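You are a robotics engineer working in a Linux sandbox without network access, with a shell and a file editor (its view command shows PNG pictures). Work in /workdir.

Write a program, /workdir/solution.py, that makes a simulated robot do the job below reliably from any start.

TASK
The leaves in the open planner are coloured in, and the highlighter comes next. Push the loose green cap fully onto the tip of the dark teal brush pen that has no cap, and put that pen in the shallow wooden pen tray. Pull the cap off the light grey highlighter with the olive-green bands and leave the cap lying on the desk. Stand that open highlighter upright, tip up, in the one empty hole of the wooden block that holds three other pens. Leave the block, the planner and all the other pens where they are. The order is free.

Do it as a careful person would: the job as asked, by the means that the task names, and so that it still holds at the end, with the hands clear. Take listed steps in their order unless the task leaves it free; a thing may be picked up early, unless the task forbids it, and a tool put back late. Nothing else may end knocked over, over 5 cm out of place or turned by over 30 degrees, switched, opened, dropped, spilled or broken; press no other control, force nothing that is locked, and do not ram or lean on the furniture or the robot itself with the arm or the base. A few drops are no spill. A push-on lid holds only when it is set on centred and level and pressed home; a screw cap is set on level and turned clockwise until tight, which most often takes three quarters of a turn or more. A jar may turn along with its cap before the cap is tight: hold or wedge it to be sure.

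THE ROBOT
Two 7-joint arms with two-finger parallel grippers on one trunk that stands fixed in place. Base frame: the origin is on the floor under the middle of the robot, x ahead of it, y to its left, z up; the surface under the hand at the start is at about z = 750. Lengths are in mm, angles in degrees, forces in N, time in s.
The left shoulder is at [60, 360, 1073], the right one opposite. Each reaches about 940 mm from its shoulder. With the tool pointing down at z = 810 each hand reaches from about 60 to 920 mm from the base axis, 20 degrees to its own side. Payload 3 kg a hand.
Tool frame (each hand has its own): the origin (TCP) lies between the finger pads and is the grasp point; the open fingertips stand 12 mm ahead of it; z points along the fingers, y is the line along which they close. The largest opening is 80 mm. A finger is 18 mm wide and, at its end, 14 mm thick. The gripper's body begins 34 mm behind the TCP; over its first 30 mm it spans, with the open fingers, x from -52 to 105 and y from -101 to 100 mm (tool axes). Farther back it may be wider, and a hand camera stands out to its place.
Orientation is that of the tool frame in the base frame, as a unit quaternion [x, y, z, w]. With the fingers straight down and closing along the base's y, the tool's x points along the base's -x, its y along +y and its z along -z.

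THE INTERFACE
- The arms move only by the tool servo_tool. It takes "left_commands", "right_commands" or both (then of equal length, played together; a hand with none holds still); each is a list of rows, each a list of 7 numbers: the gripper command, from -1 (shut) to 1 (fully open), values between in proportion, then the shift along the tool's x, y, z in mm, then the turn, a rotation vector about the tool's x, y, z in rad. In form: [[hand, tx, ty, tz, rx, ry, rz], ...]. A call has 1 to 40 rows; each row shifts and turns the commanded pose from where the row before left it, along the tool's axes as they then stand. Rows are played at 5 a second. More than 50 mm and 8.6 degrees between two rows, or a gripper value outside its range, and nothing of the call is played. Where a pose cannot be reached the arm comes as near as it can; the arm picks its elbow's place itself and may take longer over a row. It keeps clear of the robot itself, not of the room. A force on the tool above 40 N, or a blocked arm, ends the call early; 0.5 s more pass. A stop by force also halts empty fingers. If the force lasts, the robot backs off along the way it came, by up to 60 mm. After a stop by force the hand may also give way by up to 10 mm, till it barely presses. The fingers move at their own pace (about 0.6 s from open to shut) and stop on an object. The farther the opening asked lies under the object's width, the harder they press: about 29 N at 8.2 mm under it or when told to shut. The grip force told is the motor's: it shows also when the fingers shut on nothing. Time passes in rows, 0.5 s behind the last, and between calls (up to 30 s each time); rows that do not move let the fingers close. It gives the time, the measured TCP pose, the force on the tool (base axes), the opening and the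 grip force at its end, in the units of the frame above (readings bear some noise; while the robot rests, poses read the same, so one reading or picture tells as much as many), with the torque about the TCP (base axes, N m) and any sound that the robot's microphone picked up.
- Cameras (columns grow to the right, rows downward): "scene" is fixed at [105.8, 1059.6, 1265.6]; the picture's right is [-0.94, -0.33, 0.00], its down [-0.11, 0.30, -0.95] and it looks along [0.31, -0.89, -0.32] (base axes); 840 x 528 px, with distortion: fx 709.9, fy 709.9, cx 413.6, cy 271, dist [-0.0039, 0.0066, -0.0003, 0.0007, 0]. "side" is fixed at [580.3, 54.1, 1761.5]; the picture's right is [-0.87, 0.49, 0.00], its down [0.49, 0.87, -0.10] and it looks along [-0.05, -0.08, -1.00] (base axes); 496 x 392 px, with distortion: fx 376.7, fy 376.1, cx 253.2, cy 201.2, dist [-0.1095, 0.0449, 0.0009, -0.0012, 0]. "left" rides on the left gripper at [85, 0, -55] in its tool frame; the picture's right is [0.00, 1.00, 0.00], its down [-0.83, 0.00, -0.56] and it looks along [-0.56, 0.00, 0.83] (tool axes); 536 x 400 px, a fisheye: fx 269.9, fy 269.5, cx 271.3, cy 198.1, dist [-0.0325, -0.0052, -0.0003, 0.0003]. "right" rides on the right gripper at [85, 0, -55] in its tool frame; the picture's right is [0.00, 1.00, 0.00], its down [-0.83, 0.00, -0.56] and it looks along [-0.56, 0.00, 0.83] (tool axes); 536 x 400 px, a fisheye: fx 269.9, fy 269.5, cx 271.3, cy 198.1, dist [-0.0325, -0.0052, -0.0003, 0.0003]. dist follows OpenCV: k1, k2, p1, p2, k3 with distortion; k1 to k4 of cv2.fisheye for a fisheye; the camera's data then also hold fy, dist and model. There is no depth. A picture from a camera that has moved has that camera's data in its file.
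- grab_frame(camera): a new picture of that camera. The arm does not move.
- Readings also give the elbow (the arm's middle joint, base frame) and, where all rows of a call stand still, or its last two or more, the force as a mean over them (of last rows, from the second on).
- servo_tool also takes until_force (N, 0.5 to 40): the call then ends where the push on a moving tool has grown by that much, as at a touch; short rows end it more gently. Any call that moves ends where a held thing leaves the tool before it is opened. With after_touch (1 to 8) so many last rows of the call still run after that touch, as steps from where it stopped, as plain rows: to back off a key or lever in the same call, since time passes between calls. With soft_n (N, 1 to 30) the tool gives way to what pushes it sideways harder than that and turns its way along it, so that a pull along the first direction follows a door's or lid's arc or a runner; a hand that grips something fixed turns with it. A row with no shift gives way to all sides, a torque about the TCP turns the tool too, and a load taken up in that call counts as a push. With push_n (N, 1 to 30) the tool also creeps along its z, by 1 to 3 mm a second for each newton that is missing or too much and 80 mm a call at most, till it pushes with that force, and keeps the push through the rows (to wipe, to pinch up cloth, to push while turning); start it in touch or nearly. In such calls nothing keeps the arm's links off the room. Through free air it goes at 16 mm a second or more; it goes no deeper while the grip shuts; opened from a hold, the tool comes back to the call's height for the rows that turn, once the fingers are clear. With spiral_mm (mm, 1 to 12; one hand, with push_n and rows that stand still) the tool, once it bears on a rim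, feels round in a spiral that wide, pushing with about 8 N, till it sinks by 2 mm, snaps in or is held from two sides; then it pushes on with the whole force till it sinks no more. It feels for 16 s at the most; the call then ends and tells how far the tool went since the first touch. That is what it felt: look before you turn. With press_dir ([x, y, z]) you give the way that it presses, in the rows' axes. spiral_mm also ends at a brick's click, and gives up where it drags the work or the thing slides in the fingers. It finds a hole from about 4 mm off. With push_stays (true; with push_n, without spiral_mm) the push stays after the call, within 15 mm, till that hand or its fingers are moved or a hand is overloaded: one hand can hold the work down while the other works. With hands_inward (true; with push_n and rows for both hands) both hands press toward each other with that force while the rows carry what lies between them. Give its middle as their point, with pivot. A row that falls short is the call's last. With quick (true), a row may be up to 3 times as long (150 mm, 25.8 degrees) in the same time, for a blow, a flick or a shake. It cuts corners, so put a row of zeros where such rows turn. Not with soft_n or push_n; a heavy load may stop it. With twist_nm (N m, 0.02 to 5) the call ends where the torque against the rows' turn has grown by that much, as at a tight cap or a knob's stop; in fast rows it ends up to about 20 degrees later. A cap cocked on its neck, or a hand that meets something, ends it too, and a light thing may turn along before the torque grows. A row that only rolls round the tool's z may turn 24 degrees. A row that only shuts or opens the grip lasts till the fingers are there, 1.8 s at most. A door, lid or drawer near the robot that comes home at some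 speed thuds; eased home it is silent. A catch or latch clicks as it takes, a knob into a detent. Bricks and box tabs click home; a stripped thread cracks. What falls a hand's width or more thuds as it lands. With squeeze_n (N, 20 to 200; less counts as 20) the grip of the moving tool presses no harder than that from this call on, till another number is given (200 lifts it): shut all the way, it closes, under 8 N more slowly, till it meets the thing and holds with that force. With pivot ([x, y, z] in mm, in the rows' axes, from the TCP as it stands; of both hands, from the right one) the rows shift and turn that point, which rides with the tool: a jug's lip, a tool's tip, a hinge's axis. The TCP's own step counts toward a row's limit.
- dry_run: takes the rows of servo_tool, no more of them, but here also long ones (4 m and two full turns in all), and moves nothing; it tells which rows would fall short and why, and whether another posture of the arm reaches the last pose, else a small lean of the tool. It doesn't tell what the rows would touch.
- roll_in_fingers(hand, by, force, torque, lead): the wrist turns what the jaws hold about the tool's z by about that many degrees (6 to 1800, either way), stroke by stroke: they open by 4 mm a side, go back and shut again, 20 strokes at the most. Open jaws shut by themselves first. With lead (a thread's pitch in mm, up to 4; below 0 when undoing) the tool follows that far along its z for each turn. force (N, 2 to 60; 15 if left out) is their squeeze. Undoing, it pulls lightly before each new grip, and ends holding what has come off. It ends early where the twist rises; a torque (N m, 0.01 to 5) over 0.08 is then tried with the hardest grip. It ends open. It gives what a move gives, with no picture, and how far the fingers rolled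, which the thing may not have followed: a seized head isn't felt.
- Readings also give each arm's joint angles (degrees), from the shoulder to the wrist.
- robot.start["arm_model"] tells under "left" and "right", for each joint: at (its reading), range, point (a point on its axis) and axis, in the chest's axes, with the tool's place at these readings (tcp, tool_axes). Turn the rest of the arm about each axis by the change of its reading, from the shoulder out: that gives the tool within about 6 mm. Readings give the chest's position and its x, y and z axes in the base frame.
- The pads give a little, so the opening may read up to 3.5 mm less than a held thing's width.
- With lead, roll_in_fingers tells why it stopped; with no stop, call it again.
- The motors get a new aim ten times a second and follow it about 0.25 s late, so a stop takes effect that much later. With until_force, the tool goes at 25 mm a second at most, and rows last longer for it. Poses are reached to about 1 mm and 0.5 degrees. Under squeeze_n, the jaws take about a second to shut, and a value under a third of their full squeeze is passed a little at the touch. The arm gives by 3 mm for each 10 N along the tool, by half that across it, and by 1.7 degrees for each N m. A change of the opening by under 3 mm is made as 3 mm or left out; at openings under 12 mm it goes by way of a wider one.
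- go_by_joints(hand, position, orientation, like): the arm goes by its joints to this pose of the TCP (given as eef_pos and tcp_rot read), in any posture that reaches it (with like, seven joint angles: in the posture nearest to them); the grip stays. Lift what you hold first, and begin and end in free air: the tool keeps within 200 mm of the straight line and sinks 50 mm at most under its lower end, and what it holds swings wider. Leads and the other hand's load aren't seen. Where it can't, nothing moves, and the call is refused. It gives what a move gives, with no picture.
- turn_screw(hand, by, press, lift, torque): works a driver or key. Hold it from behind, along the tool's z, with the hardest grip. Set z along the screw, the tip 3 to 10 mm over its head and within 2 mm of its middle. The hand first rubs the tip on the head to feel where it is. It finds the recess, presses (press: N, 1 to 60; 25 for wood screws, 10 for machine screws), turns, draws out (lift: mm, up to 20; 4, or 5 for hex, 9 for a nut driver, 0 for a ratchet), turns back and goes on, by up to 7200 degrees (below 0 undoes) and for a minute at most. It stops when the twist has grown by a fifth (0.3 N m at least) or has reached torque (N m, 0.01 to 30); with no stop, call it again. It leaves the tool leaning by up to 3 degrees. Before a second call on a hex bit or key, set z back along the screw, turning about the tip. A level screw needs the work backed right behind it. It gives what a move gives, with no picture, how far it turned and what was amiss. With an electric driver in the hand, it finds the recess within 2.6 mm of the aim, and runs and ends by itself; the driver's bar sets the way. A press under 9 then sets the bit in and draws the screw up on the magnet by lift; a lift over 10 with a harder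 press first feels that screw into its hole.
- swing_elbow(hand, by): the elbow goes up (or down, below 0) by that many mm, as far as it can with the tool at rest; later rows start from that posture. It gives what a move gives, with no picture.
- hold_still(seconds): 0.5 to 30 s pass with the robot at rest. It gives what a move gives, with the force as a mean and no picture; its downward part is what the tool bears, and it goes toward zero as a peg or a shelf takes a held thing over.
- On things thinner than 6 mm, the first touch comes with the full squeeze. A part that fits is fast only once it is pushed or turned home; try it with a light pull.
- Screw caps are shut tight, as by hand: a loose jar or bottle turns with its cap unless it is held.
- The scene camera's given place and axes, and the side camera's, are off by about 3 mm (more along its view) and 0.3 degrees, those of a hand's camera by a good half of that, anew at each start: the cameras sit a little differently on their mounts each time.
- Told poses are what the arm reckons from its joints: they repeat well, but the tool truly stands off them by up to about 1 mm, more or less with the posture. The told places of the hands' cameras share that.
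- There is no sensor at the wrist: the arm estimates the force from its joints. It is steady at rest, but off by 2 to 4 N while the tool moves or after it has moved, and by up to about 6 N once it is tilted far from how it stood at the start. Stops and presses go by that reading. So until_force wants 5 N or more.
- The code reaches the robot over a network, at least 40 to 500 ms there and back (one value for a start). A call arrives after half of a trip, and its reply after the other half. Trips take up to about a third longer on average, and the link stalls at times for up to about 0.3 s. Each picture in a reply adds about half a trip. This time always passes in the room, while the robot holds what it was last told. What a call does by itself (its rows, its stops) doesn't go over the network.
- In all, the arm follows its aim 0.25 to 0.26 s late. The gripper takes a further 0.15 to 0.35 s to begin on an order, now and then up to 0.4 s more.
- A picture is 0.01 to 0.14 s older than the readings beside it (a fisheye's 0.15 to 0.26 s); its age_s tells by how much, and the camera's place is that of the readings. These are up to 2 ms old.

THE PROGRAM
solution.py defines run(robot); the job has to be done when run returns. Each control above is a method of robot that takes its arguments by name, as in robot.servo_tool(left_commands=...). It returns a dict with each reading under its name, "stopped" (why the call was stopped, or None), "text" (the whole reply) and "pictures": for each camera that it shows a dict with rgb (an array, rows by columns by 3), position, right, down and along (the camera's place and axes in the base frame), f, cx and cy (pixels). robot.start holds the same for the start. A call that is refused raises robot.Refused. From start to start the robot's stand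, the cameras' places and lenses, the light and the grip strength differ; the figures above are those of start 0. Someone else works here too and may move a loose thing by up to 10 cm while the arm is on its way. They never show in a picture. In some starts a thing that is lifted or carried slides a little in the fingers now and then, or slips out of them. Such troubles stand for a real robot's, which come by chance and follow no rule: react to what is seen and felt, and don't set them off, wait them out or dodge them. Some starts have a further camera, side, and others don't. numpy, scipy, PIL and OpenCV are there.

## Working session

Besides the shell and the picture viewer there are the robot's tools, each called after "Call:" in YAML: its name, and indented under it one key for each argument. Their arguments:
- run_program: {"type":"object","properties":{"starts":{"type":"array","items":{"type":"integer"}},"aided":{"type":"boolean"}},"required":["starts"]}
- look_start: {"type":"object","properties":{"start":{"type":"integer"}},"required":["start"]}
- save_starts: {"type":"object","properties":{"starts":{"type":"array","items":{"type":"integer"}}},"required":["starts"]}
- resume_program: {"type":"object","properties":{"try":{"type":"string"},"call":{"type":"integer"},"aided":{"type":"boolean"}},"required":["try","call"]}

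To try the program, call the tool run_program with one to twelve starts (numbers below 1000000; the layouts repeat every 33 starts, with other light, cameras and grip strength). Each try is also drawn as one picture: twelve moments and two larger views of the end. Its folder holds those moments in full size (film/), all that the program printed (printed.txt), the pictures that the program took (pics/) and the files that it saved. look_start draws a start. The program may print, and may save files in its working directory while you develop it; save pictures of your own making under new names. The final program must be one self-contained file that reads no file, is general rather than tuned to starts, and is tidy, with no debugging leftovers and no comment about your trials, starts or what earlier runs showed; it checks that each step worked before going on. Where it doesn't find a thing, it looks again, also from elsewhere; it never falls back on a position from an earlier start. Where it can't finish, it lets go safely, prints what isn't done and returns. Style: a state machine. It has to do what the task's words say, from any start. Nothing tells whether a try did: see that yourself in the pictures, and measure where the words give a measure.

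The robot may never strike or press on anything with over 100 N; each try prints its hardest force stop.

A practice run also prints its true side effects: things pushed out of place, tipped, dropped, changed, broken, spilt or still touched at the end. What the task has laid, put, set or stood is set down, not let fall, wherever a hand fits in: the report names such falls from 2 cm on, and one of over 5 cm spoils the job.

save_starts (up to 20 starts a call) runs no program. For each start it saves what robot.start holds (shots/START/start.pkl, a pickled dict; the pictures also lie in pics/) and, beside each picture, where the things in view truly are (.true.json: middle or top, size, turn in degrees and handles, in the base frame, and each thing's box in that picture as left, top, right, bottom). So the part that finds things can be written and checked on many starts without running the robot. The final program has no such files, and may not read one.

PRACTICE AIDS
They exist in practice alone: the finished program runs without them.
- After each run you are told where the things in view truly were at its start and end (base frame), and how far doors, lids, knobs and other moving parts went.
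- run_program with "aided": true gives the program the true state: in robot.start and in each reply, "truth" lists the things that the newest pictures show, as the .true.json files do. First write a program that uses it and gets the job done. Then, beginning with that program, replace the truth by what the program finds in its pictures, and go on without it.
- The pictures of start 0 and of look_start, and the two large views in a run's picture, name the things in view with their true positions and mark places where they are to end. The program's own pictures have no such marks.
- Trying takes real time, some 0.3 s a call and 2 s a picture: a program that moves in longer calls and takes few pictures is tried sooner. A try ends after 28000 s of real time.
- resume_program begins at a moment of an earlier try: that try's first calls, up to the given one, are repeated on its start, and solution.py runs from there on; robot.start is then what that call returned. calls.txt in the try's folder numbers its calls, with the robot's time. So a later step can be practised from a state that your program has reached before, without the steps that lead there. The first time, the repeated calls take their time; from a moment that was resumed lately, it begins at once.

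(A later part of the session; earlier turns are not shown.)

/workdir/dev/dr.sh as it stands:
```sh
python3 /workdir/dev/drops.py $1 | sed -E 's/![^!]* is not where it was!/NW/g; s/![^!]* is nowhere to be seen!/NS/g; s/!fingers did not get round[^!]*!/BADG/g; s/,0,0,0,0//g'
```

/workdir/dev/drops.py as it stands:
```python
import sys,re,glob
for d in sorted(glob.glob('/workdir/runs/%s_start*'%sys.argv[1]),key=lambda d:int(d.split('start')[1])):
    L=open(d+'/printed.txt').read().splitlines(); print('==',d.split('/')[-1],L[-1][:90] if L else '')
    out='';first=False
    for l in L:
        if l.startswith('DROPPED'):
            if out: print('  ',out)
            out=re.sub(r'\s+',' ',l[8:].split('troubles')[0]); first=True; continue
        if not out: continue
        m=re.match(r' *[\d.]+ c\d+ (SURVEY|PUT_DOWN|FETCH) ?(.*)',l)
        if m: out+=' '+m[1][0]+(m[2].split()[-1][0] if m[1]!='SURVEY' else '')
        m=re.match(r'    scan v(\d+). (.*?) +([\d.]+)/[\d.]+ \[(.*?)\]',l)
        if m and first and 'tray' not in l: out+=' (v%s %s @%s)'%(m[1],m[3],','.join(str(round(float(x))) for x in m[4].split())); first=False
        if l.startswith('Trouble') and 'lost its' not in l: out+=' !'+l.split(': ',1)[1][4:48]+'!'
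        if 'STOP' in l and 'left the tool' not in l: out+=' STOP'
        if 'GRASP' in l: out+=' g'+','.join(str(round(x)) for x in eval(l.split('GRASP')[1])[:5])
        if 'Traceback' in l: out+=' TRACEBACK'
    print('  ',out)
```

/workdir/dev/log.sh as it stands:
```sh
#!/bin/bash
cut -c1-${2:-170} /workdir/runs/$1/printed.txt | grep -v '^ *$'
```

```bash
cd /workdir && dev/dr.sh 036 | cut -c1-600; dev/log.sh 036_start19 200 | grep -v "^    scaC" | head -150 | cut -c1-150
```

```text
== 036_start17 END 174.3 c67 {} ['mate', 'press', 'stow']
   
== 036_start18 END 221.5 c102 {'mate': 2} ['mate', 'press', 'stow']
   brush pen from [ 639.7 -249.8 951.4]  Fr (v13 0.95 @604,-166,760) NW S Fr g32
== 036_start19 END 878.8 c364 {'mate': 20, 'uncap': 1} ['lay_cap', 'stand', 'uncap', 'withdraw']
   brush pen from [ 642.4 -254.3 978.2]  Fr (v13 0.76 @425,-195,758) NW S Fr g32 BADG Fr g-44 BADG Fr g36 BADG Fr g26 BADG Fr g32 BADG Fr g-44 BADG Fr g36 BADG Fr g26 BADG Fr g-27 BADG Fr g32 BADG Fr g-62 BADG Fr g-9 BADG Fr g36 BADG Fr g26 BADG Fr g-44 BADG Fr g32 BADG Fr g-9 BADG Fr g-27 BADG Pl Fl g18
== 036_start20 END 183.5 c84 {'stow': 1} ['mate', 'press', 'stow']
   capped brush pen from [ 526.7 -231. 925.7]  Fr (v19 0.84 @622,-269,759) g26
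== 036_start21 END 230.5 c101 {'stow': 1} ['mate', 'press', 'stow']
   capped brush pen from [ 666.8 -304.1 935.9]  Fr (v19 0.95 @678,-328,764) g37
   capped brush pen from [ 452.8 -268.2 872.8]  Fr (v24 0.83 @458,-259,764) g37
== 036_start22 END 148.4 c67 {} ['mate', 'press', 'stow']
   
  0.0 c0 SURVEY brush pen
    scan v02r brush pen         0.74/1.0 [ 426.2 -196.9  747.7] az-180 el-7 o0.9 err[-341.8  -42.9  -19.3]
    scan v02r brush pen         0.73/1.0 [ 772.8 -152.6  758. ] az89 el-2 o0.9 err[ 4.8  1.4 -9. ]
    scan v03l brush pen         0.83/1.0 [ 774.1 -172.4  755.7] az98 el6 o1.0 err[  6.1 -18.4 -11.3]
    scan v03l brush pen         0.82/1.0 [ 768.6 -158.7  768.5] az98 el8 o1.0 err[ 0.6 -4.7  1.5]
    scan v04r brush pen         0.89/1.0 [ 769.2 -150.1  759.8] az94 el-0 o0.9 err[ 1.2  3.9 -7.2]
    scan v04r brush pen         0.76/1.0 [ 771.4 -162.6  757.1] az-86 el1 o0.9 err[ 3.4 -8.6 -9.9]
    scan v03l green cap         0.98/1.0 [670.1  -6.7 762.1] az60 el-2 o1.0
    scan v04r green cap         0.97/1.0 [670.2   2.9 758.9] az60 el1 o1.0
    scan v01l highlighter       0.91/1.0 [416.3  48.7 758.3] az180 el1 o0.9 err[-1.7 -1.3  2.3]
    scan v01l highlighter       0.63/1.0 [382.3  48.5 757.3] az2 el3 o0.8 err[-35.7  -1.5   1.3]
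    scan v02r highlighter       0.77/1.0 [418.7  48.2 760.5] az177 el-4 o0.8 err[ 0.7 -1.8  4.5]
    scan v02r pen tray          0.84/1.0 [ 448.9 -200.   748.9] az-0 el-0 o0.7
    scan v02r pen tray          0.84/1.0 [ 448.9 -200.   748.9] az180 el0 o0.7
    scan v01l wooden block      0.89/1.0 [520.6 167.4 749.9] az90 el-0 o0.9
    scan v01l wooden block      0.75/1.0 [517.  192.4 750. ] az-85 el0 o0.6
    scan v02r wooden block      0.88/0.9 [519.7 165.2 750.1] az-90 el-0 o0.9
    scan v02r wooden block      0.74/1.0 [514.7  87.9 749.8] az82 el-0 o0.8
  6.0 c6 FETCH brush pen right
    scan v05r brush pen         0.94/1.0 [ 766.7 -151.6  756.3] az98 el2 o0.9 err[ -1.3   2.4 -10.7]
    see  v05r brush pen         0.94/1.0 [ 766.7 -151.6  756.3] az98 el2 o0.9 err[ -1.3   2.4 -10.7]
    GRASP [32.0, 0.0, 0.0, 0.0, 0.0, 10.1, 0.0, 0.0]
    see  v06r brush pen         0.86/1.0 [ 767.8 -156.3  760.8] az98 el7 o0.9 err[-0.2 -2.3 -6.2]
    see  v07r brush pen         0.81/1.0 [ 768.1 -154.8  764.1] az98 el7 o0.8 err[ 0.1 -0.8 -2.9]
     46.4 c16 touch right True at [ 764.  -123.7  777.1] off [ 0.4 -0.7 11.8]
     48.6 c17 jaws right 0 9.2 22.9
    see  v08r brush pen*        0.94/0.5 [-31.1   0.3   8.3] az0 el-2 o0.8 err[-0.1  0.7 -2.4]
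    fuse brush pen [-31.4   0.1   8.1] az0 el-2  err[-0.3  0.4 -2.3]
 50.6 c19 FETCH green cap left
    scan v09l green cap         0.97/1.0 [670.5  -2.1 768. ] az61 el0 o1.0 err[ 0.5 -0.1  1. ]
    see  v09l green cap         0.97/1.0 [670.5  -2.  768. ] az61 el-1 o1.0 err[ 0.5 -0.   1. ]
    GRASP [5.0, 0.0, 0.0, 0.0, 0.0, 12.8, 0.0, 0.0]
    see  v10l green cap         0.98/1.0 [670.7  -2.8 769.2] az61 el1 o1.0 err[ 0.7 -0.8  2.2]
    see  v11l green cap         0.98/1.0 [670.6  -2.1 770.8] az60 el3 o1.0 err[ 0.6 -0.1  3.8]
     76.2 c29 touch left True at [673.3   1.1 776. ] off [ 0.2 -1.3  9.3]
     78.4 c30 jaws left 0 12.2 17.2
    see  v12l green cap*        0.94/0.2 [-4.4  0.7  4.6] az-0 el-0 o0.9 err[ 0.6 -0.5  3.5]
    fuse green cap [-5.1  0.1  5.9] az0 el0  err[-0.2 -0.7  2.2]
 80.4 c32 MATE
    spot 0.0 [ 640. -250.  750.] az180 el0
       heard: thud
DROPPED brush pen from [ 642.4 -254.3  978.2] troubles before 0
Trouble while trying to set the green cap on the brush pen: the right hand has lost its load
 89.3 c34 RECOVER
     91.3 c35 jaws right 13 13.0 0.1
 91.3 c35 FETCH brush pen right
    scan v13r brush pen         0.76/1.0 [ 424.7 -195.1  758. ] az178 el-5 o0.9 err[-221.3   71.9  -81. ]
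    see  v13r brush pen         0.08/1.0 [ 640.4 -256.2  757.4] az-118 el2 o0.2 err[ -5.6  10.8 -81.6]
Trouble while trying to set the green cap on the brush pen: the brush pen is not where it was
100.3 c37 RECOVER
106.6 c38 SURVEY brush pen
    scan v15r brush pen         0.79/1.0 [ 433.1 -198.   753.2] az178 el7 o0.9 err[-212.9   69.   -85.8]
    scan v15r brush pen         0.70/1.0 [ 439.2 -196.7  758.8] az-1 el-3 o0.9 err[-206.8   70.3  -80.2]
123.9 c51 FETCH brush pen right
    scan v22r brush pen         0.75/1.0 [ 429.1 -193.6  747.4] az179 el-3 o0.9 err[-216.9   73.4  -91.6]
    see  v22r brush pen         0.76/1.0 [ 432.7 -193.6  747.8] az-179 el6 o0.9 err[-213.3   73.4  -91.2]
    GRASP [32.0, 0.0, 0.0, 0.0, 0.0, 10.1, 0.0, 0.0]
    see  v23r brush pen         0.82/1.0 [ 436.  -196.2  757.8] az180 el2 o0.8 err[-210.    70.8  -81.2]
    see  v24r brush pen         0.79/1.0 [ 436.  -196.3  757. ] az180 el0 o0.8 err[-210.    70.7  -82. ]
    153.8 c61 touch right True at [ 404.7 -195.6  777.1] off [ 0.8  0.6 23. ]
    157.0 c63 jaws right 14 13.6 0.1
    159.1 c64 touch right True at [ 404.8 -195.6  777.3] off [ 0.9  0.6 23.2]
Trouble while trying to set the green cap on the brush pen: the fingers did not get round the brush pen alone
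159.1 c64 RECOVER
163.1 c65 FETCH brush pen right
    scan v25r brush pen         0.76/1.0 [ 428.6 -193.5  746.1] az179 el-6 o0.9 err[-293.4  116.5  -16.9]
    see  v25r brush pen         0.76/1.0 [ 429.7 -193.2  744.7] az179 el-3 o0.9 err[-292.3  116.8  -18.3]
    GRASP [-44.5, 0.0, 0.0, 0.0, 0.0, 9.9, 5.5, 0.0]
    see  v26r brush pen         0.78/0.7 [ 431.3 -195.5  758.8] az180 el1 o0.9 err[-290.7  114.5   -4.2]
    see  v27r brush pen         0.72/0.7 [ 433.5 -195.5  759. ] az180 el2 o0.9 err[-288.5  114.5   -4. ]
    184.1 c74 touch right True at [ 479.2 -195.7  778.1] off [ 1.3  0.1 23.3]
    187.5 c76 jaws right 14 14.4 0.0
    189.6 c77 touch right True at [ 479.1 -195.9  778.2] off [ 1.2 -0.1 23.4]
Trouble while trying to set the green cap on the brush pen: the fingers did not get round the brush pen alone
189.6 c77 RECOVER
193.2 c78 FETCH brush pen right
    scan v28r brush pen         0.77/1.0 [ 429.1 -193.4  746. ] az179 el-3 o0.9 err[-292.9  116.6  -17. ]
    see  v28r brush pen         0.78/1.0 [ 431.  -193.4  746. ] az-179 el2 o0.9 err[-291.   116.6  -17. ]
    GRASP [36.0, 0.0, 0.0, 0.0, 0.0, 10.1, 1.0, 0.0]
    see  v29r brush pen         0.82/1.0 [ 434.3 -195.9  759.2] az180 el2 o0.8 err[-287.7  114.1   -3.8]
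    see  v30r brush pen         0.80/1.0 [ 435.6 -195.8  757.8] az180 el1 o0.8 err[-286.4  114.2   -5.2]
    214.7 c87 touch right True at [ 399.4 -195.9  777.3] off [-0.2 -0.2 22.2]
    218.1 c89 jaws right 14 14.0 0.1
    219.9 c90 touch right True at [ 399.7 -195.1  777.4] off [ 0.1  0.6 22.3]
Trouble while trying to set the green cap on the brush pen: the fingers did not get round the brush pen alone
219.9 c90 RECOVER
224.0 c91 FETCH brush pen right
    scan v31r brush pen         0.75/1.0 [ 429.4 -193.4  745.5] az179 el-5 o0.9 err[-292.6  116.6  -17.5]
    see  v31r brush pen         0.76/1.0 [ 430.2 -193.2  744.6] az180 el-3 o0.9 err[-291.8  116.8  -18.4]
    GRASP [26.0, 0.0, 0.0, 0.0, 0.0, 10.1, 1.0, 0.0]
    see  v32r brush pen         0.81/1.0 [ 437.1 -196.3  756.3] az180 el-0 o0.8 err[-284.9  113.7   -6.7]
    see  v33r brush pen         0.77/1.0 [ 438.6 -195.7  756.4] az-180 el-0 o0.8 err[-283.4  114.3   -6.6]
    246.2 c100 touch right True at [ 412.2 -196.   777.7] off [-0.4 -0.2 24.5]
    249.6 c102 jaws right 14 14.0 0.0
    251.4 c103 touch right True at [ 412.1 -195.8  777.8] off [-0.5  0.  24.6]
Trouble while trying to set the green cap on the brush pen: the fingers did not get round the brush pen alone
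251.4 c103 RECOVER
256.0 c104 FETCH brush pen right
    scan v34r brush pen         0.80/1.0 [ 428.9 -193.   746.3] az179 el-5 o0.9 err[-293.1  117.   -16.7]
    see  v34r brush pen         0.77/1.0 [ 429.6 -193.   746.3] az180 el-2 o0.9 err[-292.4  117.   -16.7]
    GRASP [32.0, 0.0, 0.0, 0.0, 0.0, 10.1, 0.0, 0.0]
    see  v35r brush pen         0.68/1.0 [ 433.  -196.   758.1] az180 el-1 o0.8 err[-289.   114.    -4.9]
    see  v36r brush pen         0.80/1.0 [ 436.8 -196.1  757.4] az180 el-0 o0.8 err[-285.2  113.9   -5.6]
    277.8 c113 touch right True at [ 405.4 -195.6  777.6] off [ 0.6  0.4 23.3]
    281.2 c115 jaws right 14 14.4 0.0
    283.2 c116 touch right True at [ 405.5 -195.8  777.8] off [ 0.7  0.2 23.5]
Trouble while trying to set the green cap on the brush pen: the fingers did not get round the brush pen alone
283.2 c116 RECOVER
287.9 c117 FETCH brush pen right
    scan v37r brush pen         0.79/1.0 [ 429.5 -192.9  746.1] az179 el-5 o0.9 err[-292.5  117.1  -16.9]
    see  v37r brush pen         0.78/1.0 [ 429.8 -192.8  745.6] az179 el-4 o0.9 err[-292.2  117.2  -17.4]
    GRASP [-44.5, 0.0, 0.0, 0.0, 0.0, 9.9, 5.5, 0.0]
    see  v38r brush pen         0.76/0.7 [ 431.1 -195.5  758.3] az180 el0 o0.9 err[-290.9  114.5   -4.7]
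    see  v39r brush pen         0.70/0.7 [ 434.4 -195.4  759.1] az180 el2 o0.9 err[-287.6  114.6   -3.9]
    309.3 c126 touch right True at [ 479.9 -195.1  778.4] off [ 1.1  0.6 23.8]
    312.7 c128 jaws right 14 13.6 0.1
    314.7 c129 touch right True at [ 479.6 -195.2  778.4] off [ 0.8  0.5 23.8]
Trouble while trying to set the green cap on the brush pen: the fingers did not get round the brush pen alone
314.7 c129 RECOVER
318.6 c130 FETCH brush pen right
    scan v40r brush pen         0.80/1.0 [ 429.8 -193.   745.5] az179 el-3 o0.9 err[-292.2  117.   -17.5]
    see  v40r brush pen         0.75/1.0 [ 430.9 -193.2  746.7] az-180 el1 o0.9 err[-291.1  116.8  -16.3]
    GRASP [36.0, 0.0, 0.0, 0.0, 0.0, 10.1, 1.0, 0.0]
    see  v41r brush pen         0.73/1.0 [ 431.6 -196.   758.8] az180 el-0 o0.8 err[-290.4  114.    -4.2]
    see  v42r brush pen         0.69/1.0 [ 432.4 -196.1  758.4] az180 el-1 o0.8 err[-289.6  113.9   -4.6]
    339.6 c139 touch right True at [ 395.  -195.8  777.6] off [-1.5  0.2 22.8]
    342.8 c141 jaws right 14 14.0 0.0
    344.8 c142 touch right True at [ 395.5 -195.7  777.6] off [-1.   0.3 22.8]
Trouble while trying to set the green cap on the brush pen: the fingers did not get round the brush pen alone
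344.8 c142 RECOVER
    355.8 c145 UNTWIST right [-117.8, -31.2, 120.8, 114.6, 34.0, 53.5, 30.5] [16.4, 11.4, -9.3, 113.2, 2.5, 55.5, 51.2]
355.8 c145 FETCH brush pen right
    scan v43r brush pen         0.77/1.0 [ 428.4 -193.7  746.3] az179 el-7 o0.9 err[-293.6  116.3  -16.7]
    see  v43r brush pen         0.77/1.0 [ 428.9 -193.5  745.7] az179 el-6 o0.9 err[-293.1  116.5  -17.3]
    GRASP [26.0, 0.0, 0.0, 0.0, 0.0, 10.1, 1.0, 0.0]
    see  v44r brush pen         0.69/1.0 [ 432.2 -196.4  756.4] az180 el-1 o0.8 err[-289.8  113.6   -6.6]
    see  v45r brush pen         0.65/1.0 [ 439.9 -196.1  753.6] az-180 el-1 o0.7 err[-282.1  113.9   -9.4]
    377.6 c154 touch right True at [ 413.3 -197.   777.4] off [-0.2 -0.7 26. ]
    380.8 c156 jaws right 14 13.6 0.1
    382.8 c157 touch right True at [ 413.7 -196.6  777.2] off [ 0.2 -0.3 25.8]
Trouble while trying to set the green cap on the brush pen: the fingers did not get round the brush pen alone
382.8 c157 RECOVER
386.8 c158 FETCH brush pen right
    scan v46r brush pen         0.77/1.0 [ 429.3 -193.5  746.3] az180 el-1 o0.9 err[-292.7  116.5  -16.7]
    see  v46r brush pen         0.77/1.0 [ 430.  -193.4  746.1] az-180 el1 o0.9 err[-292.   116.6  -16.9]
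    GRASP [-26.7, 0.0, 0.0, 0.0, 0.0, 10.0, 5.1, 0.0]
    see  v47r brush pen         0.80/0.8 [ 427.4 -195.6  760.2] az180 el-0 o0.9 err[-294.6  114.4   -2.8]
    see  v48r brush pen         0.73/0.7 [ 427.2 -195.3  761.1] az180 el0 o0.9 err[-294.8  114.7   -1.9]
    410.0 c167 touch right True at [ 454.2 -195.7  777.4] off [ 0.3 -0.2 19.4]
    413.4 c169 jaws right 14 13.6 0.0
```

```bash
cd /workdir && python3 - <<'EOF'
import re,glob,numpy as np
R=[]
for f in sorted(glob.glob('runs/0[23][0-9]_*/printed.txt')):
    t=open(f).read()
    if 'FETCH' not in t or not t.lstrip().startswith('0.0 c0 SURVEY'): continue
    t=t[:t.index('FETCH')]
    true=[0];false=[0]
    for m in re.finditer(r'scan v\d+. brush pen +([\d.]+)/([\d.]+) \[(.*?)\]',t):
        x=float(m[3].split()[0]); (true if x>700 else false).append(float(m[1])*float(m[2]))
    R.append((max(true),max(false),f.split('/')[1]))
R.sort(key=lambda r:r[0]-r[1]); print(len(R)); print(R[:12]); print(sorted(R)[:6])
EOF
```

```text
83
[(0.88, 0.76, '035_start12'), (0.92, 0.78, '020_start9'), (0.93, 0.79, '025_start3'), (0.92, 0.78, '029_start9'), (0.92, 0.78, '034_start9'), (0.94, 0.79, '021_start42'), (0.9, 0.75, '021_start45'), (0.9, 0.75, '026_start6'), (0.92, 0.77, '032_start12'), (0.91, 0.76, '032_start6'), (0.89, 0.74, '036_start19'), (0.92, 0.76, '022_start3')]
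[(0.88, 0, '035_start14'), (0.88, 0.76, '035_start12'), (0.89, 0.72, '021_start51'), (0.89, 0.74, '036_start19'), (0.9, 0.71, '028_start51'), (0.9, 0.75, '021_start45')]
```

```bash
cd /workdir && wc -l src/*.py && cat src/p3_job.py
```

```text
   86 src/p0_head.py
  454 src/p1_vision.py
  229 src/p2_rig.py
  737 src/p3_job.py
 1506 total


# ---------------------------------------------------------------- room to work in

WORKPLACE = np.array([640.0, -250.0, DESK])  # where the two hands, held level, meet with ease


def bare(view, points):
    return np.maximum(view.paint_at("wood", points), view.paint_at("pale", points)) > 0.4


class DeskMap:
    """Which patches round the workplace were bare when they were last seen."""

    grain, elbow_room = 3.0, 39.0

    def __init__(self):
        steps = np.arange(-300, 300, self.grain)
        self.cells = grid(WORKPLACE[0] + steps, WORKPLACE[1] + steps, DESK)
        self.bare = np.zeros(self.cells.shape[:2], np.uint8)

    def update(self, view):
        seen = view.sees(self.cells) & (np.linalg.norm(self.cells - view.camera.place, axis=-1) < 420)
        self.bare[seen] = bare(view, self.cells)[seen]

    def spot(self, length, cost, tray):
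        """The middle and the direction of a bare strip that long, off the tray and where the cost is least."""
        free = np.pad(cv2.medianBlur(self.bare, 3)[1:-1, 1:-1], 1)
        if tray:
            free[(np.abs(tray.inner(self.cells)[..., :2]) < TRAY.half).all(axis=-1)] = 0
        room = self.grain * cv2.distanceTransform(free, cv2.DIST_L2, 5)
        reach = int(length / 2 / self.grain)
        choices = []
        for heading in (180, 160, 140, 120, 100):
            end = np.rint(reach * level(heading)[1::-1]).astype(int)
            strip = cv2.line(np.zeros((2 * reach + 1,) * 2, np.uint8), reach - end, reach + end, 1)
            total = cost + 20 * np.maximum(self.elbow_room - cv2.erode(room, strip), 0)
            choices.append((total.min(), Pose(self.cells.reshape(-1, 3)[total.argmin()], attitude(heading))))
        return min(choices, key=lambda choice: choice[0])[1]


def free_lane(view, tray):
    """A line in the tray along the widest bare strip of its floor, as far askew as that allows: it is longer so."""
    half_x, half_y = TRAY.half - TRAY.wall
    across = np.arange(-half_y + 2, half_y, 2.0)
    cells = tray.outer(grid(np.linspace(-0.8, 0.8, 17) * half_x, across, TRAY.floor))
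    seen = view.sees(cells)
    taken = np.r_[-half_y, across[(seen & bare(view, cells)).sum(axis=0) < 0.55 * seen.sum(axis=0)], half_y]
    widest = np.argmax(np.diff(taken))
    low, high = taken[widest:widest + 2]
    return Pose((0, (low + high) / 2, TRAY.floor), attitude(np.clip((high - low - 48) / 3.3, 0, 16)))


def is_piled(shape, pose, tray):
    """Whether a pen lies on top of those in the tray."""
    inside = tray and (np.abs(tray.inner(pose.place)[:2]) < TRAY.half).all()
    return bool(inside) and shape not in CAPS and pose.place[2] > DESK + TRAY.floor + shape.radius(0) + 3.5


def lies_in_tray(sighting, tray):
    """Whether both ends of a pen show between the tray's walls."""
    view, shape, pen = sighting.view, sighting.guess.shape, sighting.pose
    tray = sight(view, Guess(TRAY, tray, TRAY.slack)).pose
    ray = pen.place - view.camera.place
    pen = pen.shifted(ray * (tray.place[2] + TRAY.floor + shape.radii.max() - pen.place[2]) / ray[2])
    return (np.abs(tray.inner([pen.along(shape.rear), pen.along(shape.front)])[:, :2]) < TRAY.half - TRAY.wall).all()


def in_hole(depth, offset=(0, 0)):
    """The highlighter's pose in the block's frame with its rear end that deep in the empty hole."""
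    return Pose(BLOCK.hole + (*offset, -depth - MARKER.rear), attitude(180, 90))


def stands_in_hole(view, block):
    """Whether the highlighter shows at the hole with its bands low down, as they are not while it sits on the rim."""
    sighting = sight(view, Guess(MARKER.beyond(-6), block * in_hole(BLOCK.depth), (3, 3, 3, 0, 3, 3)))
    bands = [sighting.pose.along(station) for station in range(10, 31)]
    return shows(sighting) and view.paint_at("band", [bands]).mean() > 0.12


def clears(tool, block):
    """Whether a hand can come to this pose along its fingers without meeting the block or its pens."""
    x, y, z = tool.inner(block.outer(BLOCK.solid())).T
    fingers = (np.abs(x) < 14) & (np.abs(y) < 42) & (z < 16)
    palm = (np.abs(x) < 39) & (np.abs(y) < 108) & (z < -27)
    camera = (x > -65) & (x < 115) & (np.abs(y) < np.where(z < -85, 62, 32)) & (z < -27)
    return not (fingers | palm | camera).any()


def runs_into(shape, pose, block):
    """Whether the axis of a pen with this pose passes through the block."""
    points = block.inner([pose.along(station) for station in np.linspace(shape.rear, shape.front, 20)])
    return ((np.abs(points[:, :2]) < BLOCK.half).all(axis=1) & (points[:, 2] < BLOCK.top)).any()


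# ---------------------------------------------------------------- the job

# Which hand takes a thing, at which station, and between which stations the hold is fit for fine work.
Hold = namedtuple("Hold", "side station least most")
HOLDS = {
    PEN: Hold("right", 32, 22, 40),
    CAPPED_PEN: Hold("right", 26, 15, 41),
    PEN_CAP: Hold("left", 5, -6, 16),
    CAPPED_MARKER: Hold("left", 18, 6, 32),
    MARKER: Hold("left", 18, 6, 42),
    MARKER_CAP: Hold("right", 0, -15, 15),
}
CAPS = (PEN_CAP, MARKER_CAP)  # short enough to be pinched end to end, and to come to rest on end
# A way to take a thing: where and how the hand is set relative to it, what the jaws close on, how handy it is,
# and how much wider the jaws have to gape where they come down askew.
Grasp = namedtuple("Grasp", "station yaw tilt lean aside width cost gape", defaults=[0.0])
LAST_RESORT = 100.0  # the cost of a grasp that swings a pen round as the jaws shut
HELD_SLACK = (3, 0.8, 1.5, 0, 3, 0.5)
END_ON = -33.0  # the slope at which a load points at the hand's camera
CAMERA_DIP = 15.0  # how far a hand may tilt toward its camera with the fingertips on the desk
HELD_ENOUGH, HELD_SURE = 0.5, 0.8  # scores for a thing in a hand, where shade dulls its paints
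FACING = turn((180, 0, 0))  # from the axes of one level hand to those of the other
SKEW = 30.0  # hands that are this far from facing each other see with both cameras what one alone cannot
SKEWED = turn((180 + SKEW, 0, 0))
WATCH = Pose(BLOCK.hole - 125 * level(-65) + 165 * UP, attitude(115, -30))  # a hand's view of the block's empty hole

# A step's state, what it needs in the hands, whether it is fine work, and what it needs on the desk.
Step = namedtuple("Step", "aim state loads fine fixtures")
STEPS = (
    Step("set the green cap on the brush pen", "mate", (PEN, PEN_CAP), True, ()),
    Step("push the green cap home", "press", (CAPPED_PEN,), True, ()),
    Step("lay the brush pen in the tray", "stow", (CAPPED_PEN,), False, (TRAY,)),
    Step("pull the cap off the highlighter", "uncap", (CAPPED_MARKER,), True, ()),
    Step("lay the highlighter's cap on the desk", "lay_cap", (MARKER_CAP,), False, ()),
    Step("stand the highlighter in the block", "stand", (MARKER,), True, (BLOCK,)),
    Step("take the hands clear", "withdraw", (), False, ()),
)
PATIENCE = 20  # troubles after which a step is given up

# Viewpoints of the left hand, which the right one mirrors: x, y, height over the desk and pitch.
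VIEWPOINTS = (((540, 185, 250, 22), (720, 150, 220, 12)),
              ((450, 125, 220, 20), (600, 330, 230, 15), (740, 300, 200, 5), (660, 125, 210, 15)),
              ((450, 380, 240, 15), (560, 240, 240, 30), (730, 125, 200, -15), (700, 420, 210, 0)))


def held(shape, side, pose):
    return Guess(shape, pose, HELD_SLACK, side)


def above_desk(shape, sighting):
    """The pose of a sighting, moved along the line of sight if it lies lower than the desk allows."""
    pose, eye = sighting.pose, sighting.view.camera.place
    ray = pose.along(np.clip(pose.inner(eye)[0], shape.rear, shape.front)) - eye
    return pose.shifted(ray * max(DESK + shape.radius(0) - pose.place[2], 0) / ray[2])


def lying(pose):
    """Where a thing would lie that fell from this pose."""
    return Pose((*pose.place[:2], DESK + Rod.rest), turn(azimuth_of(pose.axes[:, 0]) * UP))


def slope_of(load):
    """The angle by which the load's end on the camera's side points away from the palm."""
    x, _, z = load.pose.axes[:, 0]
    return np.degrees(np.arcsin(z * np.sign(x)))


def pivoted(load, slope):
    """The load turned between the pads to this slope."""
    pads = Pose((0, 0, 7))
    return load._replace(pose=pads * Pose(axes=turn((0, slope_of(load) - slope, 0))) * pads.inverse() * load.pose)


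def is_handy(load, fine=True):
    hold, station = HOLDS[load.shape], load.pose.inner(np.zeros(3))[0]
    square = load.pose.axes[0, 0] > 0.9 and -10 < slope_of(load) < 8
    return load.hand == hold.side and (not fine or square and hold.least <= station <= hold.most)


def is_end_to_end(pose):
    return abs(pose.axes[1, 0]) > 0.7


def in_fingers(tool, pose):
    """The pose that a pen or a cap has in the tool frame once the pads have squared it up."""
    pose = tool.inverse() * pose
    direction = unit(pose.axes[:, 0] * [1, is_end_to_end(pose), 1])
    across, station = unit(np.cross([0, 0, 1], direction)), pose.inner(np.zeros(3))[0]
    return Pose((pose.along(station) - station * direction) * [1, 0, 1],
                np.transpose([direction, across, np.cross(direction, across)]))


def grasps(shape, pose):
    """The ways to take a thing: across it at several stations, and a cap also end to end or from the top."""
    if is_upright(pose):
        top = np.sign(pose.axes[2, 0]) * (shape.length / 2 - 8)
        return [Grasp(top, yaw, -CAMERA_DIP, 0, 0, 2 * shape.radius(top), 0) for yaw in range(0, 360, 30)]
    hold = HOLDS[shape]
    stations = {part * shape.rear: 4.5 + 2 * part for part in (0.1, 0.3, 0.5, 0.7, 0.85)}
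    stations.update({0.78 * shape.front: 12, hold.least + 4: 1, hold.most - 4: 1, hold.station: 0})
    slants = [(tilt, 0) for tilt in (-CAMERA_DIP, -8, 0, 8, 18, 30)] + [(0, lean) for lean in (-9, -6, -3, 3, 6, 9)]
    ways = [Grasp(station, yaw, tilt, lean, 0, 2 * shape.radius(station),
                  stations[station] + yaw / 45 + abs(tilt) / 6 + lean ** 2 / 12)
            for station, yaw, (tilt, lean) in product(stations, (0, 180), slants)]
    ways += [way._replace(yaw=way.yaw + skew, cost=way.cost + LAST_RESORT + abs(skew) / 3, gape=0.4 * abs(skew))
             for way in ways if not way.lean for skew in (-30, -15, 15, 30)]
    if shape in CAPS:
        ways += [Grasp(0, yaw + skew, tilt, 0, aside, shape.length,
                       7 + (abs(skew) / 10 + abs(aside) / 4) ** 2 + tilt / 6)
                 for yaw, skew, aside, tilt in product((90, 270), range(-24, 25, 8), range(-6, 7, 3), (0, 15))]
    return ways


def likeness(way, others):
    return sum(int(way.station == each.station) + int(abs(way.width - each.width) < 5) for each in others)


def grasp_tool(shape, pose, way):
    """The tool's pose for a grasp, with the fingertips on the ground if the thing lies."""
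    direction = level(0) if is_upright(pose) else pose.axes[:, 0]
    along = attitude(azimuth_of(direction), np.degrees(np.arcsin(direction[2])))
    axes = along @ turn((0, 0, way.yaw)) @ turn((way.lean, way.tilt, 0))
    corner = np.abs(along[:, 2] @ axes) @ (FINGER_HALF, 19, FINGERTIP)
    place = pose.along(way.station) + (shape.radius(way.station) - corner) * along[:, 2]
    return Pose(place + way.aside * axes[:, 0], axes)


def crowding(view, tool, width, tray):
    """The cost of what is in the way of the fingers: other things in the picture, and the tray's walls."""
    aside = width / 2 + np.linspace(3, 23, 11)
    feet = tool.outer(grid(np.linspace(-1, 1, 9) * (FINGER_HALF + 2), np.r_[-aside, aside], FINGERTIP - 6))
    cost = 30 * view.paint_at("thing", feet).mean()
    if tray:
        outside = (np.abs(tray.inner(feet)[..., :2]) - TRAY.half).max(axis=-1)
        on_wall = (-TRAY.wall < outside) & (outside < 0)
        cost += 15 * on_wall.any() + 50 * on_wall.mean()
    return cost


class Job:
    """The state machine: each state does one thing, checks it and gives the next state."""

    def __init__(self, robot):
        self.rig, self.desk = Rig(robot), DeskMap()
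        # The things that are in no hand, each with its pose, or None while that is not known.
        self.places = dict.fromkeys((PEN, PEN_CAP, CAPPED_MARKER, TRAY, BLOCK))
        self.first_views, self.surveys = [], 0
        self.step, self.done, self.too_far = None, set(), set()
        self.troubles, self.misses, self.bad_grasps = Counter(), Counter(), defaultdict(list)

    def run(self):
        state = self.choose
        while state:
            try:
                state = state()
            except (Trouble, ValueError, cv2.error) as trouble:  # the last two: a picture that cannot be fitted
                print(f"Trouble while trying to {self.step.aim}: {trouble}")
                self.troubles[self.step.state] += 1
                state = self.choose if state == self.recover else self.recover
        for step in STEPS:
            if step.state not in self.done:
                print("Not done:", step.aim)

    # ---- what to do next

    def is_open(self, step):
        there = [*self.places, *(load.shape for load in self.rig.loads.values() if load)]
        return (step.state not in self.done and self.troubles[step.state] < PATIENCE
                and all(shape in there for shape in step.loads))

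    def choose(self):
        self.places.update({shape: lying(pose) for shape, pose in self.rig.dropped.items()})
        self.rig.dropped.clear()
        steps = [step for step in STEPS if self.is_open(step)]
        if not steps:
            return None
        step = self.step = steps[0]
        for side, load in self.rig.loads.items():
            if load and (not any(load.shape in later.loads for later in steps)
                         or load.shape in step.loads and not is_handy(load, step.fine)):
                return partial(self.put_down, side)
        for shape in step.fixtures + tuple(sorted(step.loads, key=lambda s: self.taker(s) == HOLDS[s].side)):
            if shape in self.places and not self.places[shape]:
                return self.look_in_hole if shape is MARKER else partial(self.survey, shape)
            if shape in self.places and shape in step.loads:
                side = self.taker(shape)
                return partial(self.put_down, side) if self.rig.loads[side] else partial(self.fetch, shape, side)
        return getattr(self, step.state)

    def taker(self, shape):
        """The hand that is to pick a thing up: the usual one, unless it lies too far from that."""
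        usual, pose = HOLDS[shape].side, self.places.get(shape)
        far = bool(pose) and span(usual, pose.place) > max(FULL_SPAN, span(other(usual), pose.place))
        return other(usual) if far != (shape in self.too_far) else usual

    def complete(self):
        self.done.add(self.step.state)
        return self.choose

    def recover(self):
        """Open the empty hands, take both out of the way and ease the arms."""
        rig = self.rig
< truncated lines 304-445 >
...s.items() if twist(side, tool) < FULL_TWIST}
        for way in sorted(costs, key=costs.get)[:40]:
            if self.rig.reaches(side, tools[way]):
                return way
        self.too_far ^= {shape}
        raise Trouble(f"the {shape.name} is out of the {side} hand's reach")

    def fetch(self, shape, side):
        rig, pose = self.rig, self.places[shape]
        rig.grips[side] = WIDE
        heading = azimuth_of(pose.axes[:, 0]) + 100 * self.misses[shape]
        sighting = self.find(self.overlook(side, pose.place, heading, 100 if is_upright(pose) else -20), shape)
        pose, way = sighting.pose, self.plan_grasp(side, sighting)

        rig.move({side: rig.route(side, backed(grasp_tool(shape, pose, way), 60))}, stride=25)
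        girth = max(way.width, 2 * shape.radii.max()) + way.gape
        rig.grips[side] = girth + 13
        for distance in (30, 24):
            sighting = sight(rig.look(side), sighting.guess._replace(pose=pose, slack=(4, 3, 8, 0, 4, 3)))
            if not shows(sighting):
                raise Trouble(f"the {shape.name} does not show under the hand")
            pose = self.places[shape] = above_desk(shape, sighting)
            tool = grasp_tool(shape, pose, way)
            rig.move({side: [backed(tool, distance)]}, stride=10)

        sink = 1 + 3 * len(self.bad_grasps[shape]) if is_piled(shape, pose, self.places[TRAY]) else 10
        grounded = rig.touch(side, backed(tool, -sink), stride=1.25)
        if tool.inner(rig.pose(side).place)[2] < -6:  # a finger stands on something beside it
            rig.move({side: [backed(rig.pose(side), 4)]})
            rig.jaws(side, girth + 4)
            grounded = rig.touch(side, backed(tool, -sink))
        in_hand = in_fingers(backed(tool, 1) if grounded else rig.pose(side), pose)
        if tool.inner(rig.pose(side).place)[2] > -9:
            rig.jaws(side, SHUT, GENTLE if shape in CAPS else FIRM)
        if not -4 < rig.opening(side) - way.width < 3.5:
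            self.bad_grasps[shape].append(way)
            raise Trouble(f"the fingers did not get round the {shape.name} alone")
        del self.places[shape], self.misses[shape]
        self.bad_grasps[shape].clear()
        self.too_far.discard(shape)
        rig.loads[side] = held(shape, side, in_hand)
        rig.move({side: [backed(rig.pose(side), 45)]}, stride=12)
        self.inspect(side)
        return self.choose

    def tool_to_lay(self, side, ground):
        """The tool's pose for laying its load along a line on the ground, whichever way round is easier."""
        load = self.rig.loads[side]
        self.rig.loads[side] = pivoted(load, np.clip(slope_of(load), -CAMERA_DIP, 30))  # the ground does the rest
        middle = Pose((-(load.shape.rear + load.shape.front) / 2, 0, -load.shape.radii.max()))
        tools = [self.rig.tool_for(side, ground * Pose(axes=turn((0, 0, flip))) * middle) for flip in (0, 180)]
        return min(tools, key=partial(strain, side))

    def lay(self, side, ground):
        """Lower the load till it or the fingers meet the ground, let go, and see where it lies."""
        rig, shape = self.rig, self.rig.loads[side].shape
        tool = self.tool_to_lay(side, ground)
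        rig.move({side: [tool.shifted(14 * UP)]}, stride=15)
        if not rig.touch(side, tool.shifted(-8 * UP)):
            raise Trouble(f"the {shape.name} met no ground")
        pose = self.places[shape] = rig.load_pose(side)
        rig.shift(side, 2 * UP)
        rig.release(side)
        rig.move({side: [backed(rig.pose(side), 40)]}, stride=15)
        rig.grips[side] = WIDE
        return self.find(self.overlook(side, pose.place, steering(side, tool)[0]), shape)

    def lay_on_desk(self, side):
        rig, shape = self.rig, self.rig.loads[side].shape
        sides = {side, HOLDS[shape].side}
        self.overlook(side, self.spot(sides=sides).place + (0, 60 * OUTWARD[side], 0), 180)
        self.inspect(side)
        for reach in EASY_SPAN - np.arange(0, 121, 40):
            ground = self.spot(shape.length, sides, reach)
            tool = self.tool_to_lay(side, ground)
            if rig.reaches(side, tool):
                break
        rig.travel({side: tool.shifted(80 * UP)})
        return self.lay(side, ground)

    def put_down(self, side):
        """Lay a load on the bare desk, to be taken again in a better hold or left there."""
        self.troubles[self.step.state] += 1
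        self.lay_on_desk(side)
        return self.choose

    def insert(self, tool_at, most, least):
        """Lower the left hand's load till it bears; where that comes too soon, it is on a rim and tries beside it."""
        rig = self.rig
        for offset in ((0, 0), (2, 0), (-2, 0), (0, 2), (0, -2)):
            rig.move({"left": [tool_at(-4, offset)]}, stride=4)
            for depth in (7, most):
                if rig.touch("left", tool_at(depth, offset), force=6, stride=1.5):
                    break
            if rig.pose("left").place[2] < tool_at(least, offset).place[2]:
                return True
            rig.move({"left": [tool_at(-4, offset)]}, stride=5)
        return False

    # ---- the brush pen

    def plant(self):
        """Stand the held brush pen on its rear end, so that the desk takes the push on the cap."""
        rig = self.rig
        upright = Pose(self.spot().place - PEN.rear * UP, attitude(INWARD["right"] - SKEW, 90))
        rig.travel({"right": rig.tool_for("right", upright.shifted(30 * UP)), "left": resting("left", True)})
        self.inspect("right")
        self.check_hold("right")
        rig.move({"right": [rig.tool_for("right", upright.shifted(10 * UP))]}, stride=10)
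        if not rig.touch("right", rig.tool_for("right", upright.shifted(-10 * UP))):
            raise Trouble("the brush pen did not meet the desk")
        load, gap = rig.loads["right"], rig.load_pose("right").along(PEN.rear)[2] - DESK
        rig.loads["right"] = load._replace(pose=load.pose * Pose((-gap, 0, 0)))
        self.check_hold("right")

    def cap_tool(self, depth, offset=(0, 0)):
        """The left tool's pose with the pen's tip that deep in the cap, which is set back and aside by the offset."""
        back, aside = offset
        cap = self.rig.load_pose("right") * Pose(axes=SKEWED) * Pose((PEN.front - PEN_CAP.rear - depth, aside, -back))
        return self.rig.tool_for("left", cap)

    def mate(self):
        """Measure pen and cap side by side and one over the other, then lower the cap onto the tip."""
        rig = self.rig
        self.plant()
        rig.move({"left": rig.route("left", self.cap_tool(-10, (130, 0)))})
        loads, sightings = dict(rig.loads), []
        loads["right"] = loads["right"]._replace(slack=(0.8, *HELD_SLACK[1:]))
        for stops in (((38, (60, 16)), (38, (32, 16))), ((-8, (32, 16)), (-8, (0, 0)))):
            rig.move({"left": [self.cap_tool(*stop) for stop in stops]}, stride=12)
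            views = [rig.look(side) for side in SIDES]
            sightings += [self.sight_load(view, loads[side]) for view in views for side in SIDES]
            if not all(sightings[-2:]):
                self.inspect("left")
                raise Trouble("the cap and the pen's tip do not show")
            self.adopt(sightings)
            self.check_hold("left")

        if not self.insert(self.cap_tool, most=42, least=19):
            raise Trouble("the cap does not go onto the pen")
        rig.release("left")
        rig.loads["right"] = rig.loads["right"]._replace(shape=CAPPED_PEN)
        rig.shift("left", 45 * UP)
        return self.complete()

    def press(self):
        """Push on the cap's end with the side of the shut fingers till it snaps home."""
        rig = self.rig
        if rig.load_pose("right").along(PEN.rear)[2] > DESK + 10:
            self.plant()
        top = rig.load_pose("right") * Pose(axes=SKEWED) * Pose((CAPPED_PEN.front + FINGER_HALF, 0, -1))
        if np.linalg.norm(rig.pose("left").place - top.place) > 60:
            rig.move({"left": rig.route("left", top.shifted(30 * UP))})
        rig.jaws("left", SHUT)
        rig.move({"left": [top.shifted(12 * UP)]}, stride=8)
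        rig.sounds, firm = "", False
        if rig.touch("left", top.shifted(-5 * UP)):
            for force in (20, 28):
                firm = rig.touch("left", rig.pose("left").shifted(-28 * UP), force)
                if "snap" in rig.sounds:
                    break
        home = "snap" in rig.sounds or firm and rig.pose("left").place[2] < top.place[2] + 3
        rig.move({"left": [top.shifted(30 * UP)]}, stride=10)
        rig.make_way("left", [top])
        self.inspect("right")
        if not home:
            raise Trouble("the cap has not gone home")
        return self.complete()

    def stow(self):
        rig = self.rig
        far = self.find(self.overlook("right", self.places[TRAY].place + (0, 70 * OUTWARD["right"], 0), 180), TRAY)
        tray = far.pose
        lane = free_lane(far.view, tray)
        rig.travel({"right": self.tool_to_lay("right", tray * lane).shifted(80 * UP)})

        view, load = rig.look("right"), rig.loads["right"]
        near, in_hand = sight(view, Guess(TRAY, tray, TRAY.slack)), self.sight_load(view, load)
        if not in_hand or slope_of(load._replace(pose=in_hand.pose)) < -CAMERA_DIP:
            return partial(self.put_down, "right")
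        self.adopt([far, near, in_hand])
        if not lies_in_tray(self.lay("right", self.places[TRAY] * lane), self.places[TRAY]):
            raise Trouble("the brush pen does not lie inside the tray")
        return self.complete()

    # ---- the highlighter

    def uncap(self):
        """Hold the highlighter upright with one hand and pull its cap straight up with the other."""
        rig = self.rig
        upright = Pose(self.spot().place + 108 * UP, attitude(INWARD["left"], 90))
        at_cap = Pose((MARKER_CAP_SEAT, 0, 5), FACING)
        rig.grips["right"] = 32
        rig.travel({"left": resting("left", True), "right": backed(upright * at_cap, 140)})
        self.inspect("left")
        self.check_hold("left")
        rig.move({"left": rig.route("left", rig.tool_for("left", upright))})
        rig.move({"right": [backed(upright * at_cap, 50)]})
        sightings = [self.sight_load(rig.look(side), rig.loads["left"]) for side in SIDES]
        if not any(sightings):
            raise Trouble("the highlighter does not show in the hand")
        self.adopt(sightings)
        self.check_hold("left")

        load, marker = rig.loads["left"], rig.load_pose("left")
        rig.move({"right": [marker * at_cap]}, stride=12)
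        rig.jaws("right", SHUT)
        if not 8 < rig.opening("right") < 17:
            raise Trouble("the fingers did not close on the highlighter's cap")
        in_right = in_fingers(rig.pose("right"), marker)
        rig.sounds = ""
        try:
            rig.shift("right", 14 * marker.axes[:, 0], stride=1.5)
            rig.shift("right", 30 * marker.axes[:, 0], stride=8)
        finally:
            self.sort_out(load, in_right)
        if "uncap" not in self.done:
            raise Trouble("the cap is still on the highlighter")
        return self.choose

    def sort_out(self, load, in_right):
        """After the pull: tell by the sound, the jaws and a picture what each hand has now."""
        rig = self.rig
        in_left, in_grip = bool(rig.loads["left"]), rig.opening("right") > 4
        seen = load if in_left else held(CAPPED_MARKER, "right", in_right)
        view = rig.look(seen.hand)
        still_capped = sight(view, seen).score > max(sight(view, seen._replace(shape=MARKER)).score, HELD_ENOUGH)
        if still_capped and "pop" not in rig.sounds:
            if not in_left:
                rig.dropped.clear()
                rig.loads["right"] = seen
            return
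        self.done.add("uncap")
        if in_left:
            rig.loads["left"] = load._replace(shape=MARKER)
        else:
            rig.dropped[MARKER] = rig.dropped.pop(CAPPED_MARKER)
        cap = in_right * Pose((MARKER_CAP_SEAT, 0, 0))
        if in_grip:
            rig.loads["right"] = held(MARKER_CAP, "right", cap)
        else:
            rig.dropped[MARKER_CAP] = rig.pose("right") * cap

    def lay_cap(self):
        if abs(self.lay_on_desk("right").pose.place[2] - DESK - 6) > 15:
            raise Trouble("the highlighter's cap does not lie on the desk")
        return self.complete()

    def marker_tool(self, depth, offset=(0, 0)):
        """The left tool's pose with the highlighter's rear end that deep in the block's empty hole."""
        return self.rig.tool_for("left", self.places[BLOCK] * in_hole(depth, offset))

    def stand(self):
        """Lower the highlighter into the empty hole while the right hand's camera watches from the side."""
        rig = self.rig
        rig.travel({"left": self.places[BLOCK] * Pose((120, -120, 260), attitude(180, 90))})
        rig.move({"right": rig.route("right", self.places[BLOCK] * WATCH)})
        sightings = [self.find(rig.look("right"), BLOCK)]
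        rig.move({"right": [self.places[BLOCK] * WATCH]})
        self.inspect("left")
        self.check_hold("left")
        load = rig.loads["left"]._replace(slack=(3, 0.8, 3, 0, 3, 0.5))
        rig.move({"left": [raised("left", self.marker_tool(-45))]}, stride=20)
        for depth in (-45, -7):
            rig.move({"left": [self.marker_tool(depth)]}, stride=20)
            views = [rig.look(side) for side in SIDES]
            block = sight(views[1], Guess(BLOCK, self.places[BLOCK], BLOCK.slack))
            found = [self.sight_load(view, load) for view in views]
            if block.score < BLOCK.enough - 0.2 or not any(found):
                raise Trouble("the highlighter and the hole do not show")
            sightings += [block, *found]
            self.adopt(sightings)
            self.check_hold("left")
        self.adopt([*sightings, sight(views[0], Guess(BLOCK, self.places[BLOCK], BLOCK.slack), search=False)])

        if not self.insert(self.marker_tool, most=BLOCK.depth + 5, least=BLOCK.depth - 10):
            rig.move({"left": [self.marker_tool(-20)]}, stride=8)
            raise Trouble("the highlighter does not go into the hole")
        self.places[MARKER] = None
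        rig.release("left")
        rig.move({"left": [backed(rig.pose("left"), 60)]}, stride=15)
        if not stands_in_hole(rig.look("right"), self.places[BLOCK]):
            raise Trouble("the highlighter does not show in the hole")
        return self.complete()

    def look_in_hole(self):
        """A highlighter that is in no hand and not found on the desk may stand in the hole already."""
        self.rig.travel({"right": self.places[BLOCK] * WATCH})
        if stands_in_hole(self.rig.look("right"), self.places[BLOCK]):
            return self.complete()
        return partial(self.survey, MARKER)

    def withdraw(self):
        self.rig.part()
        return self.complete()


def run(robot):
    Job(robot).run()
```

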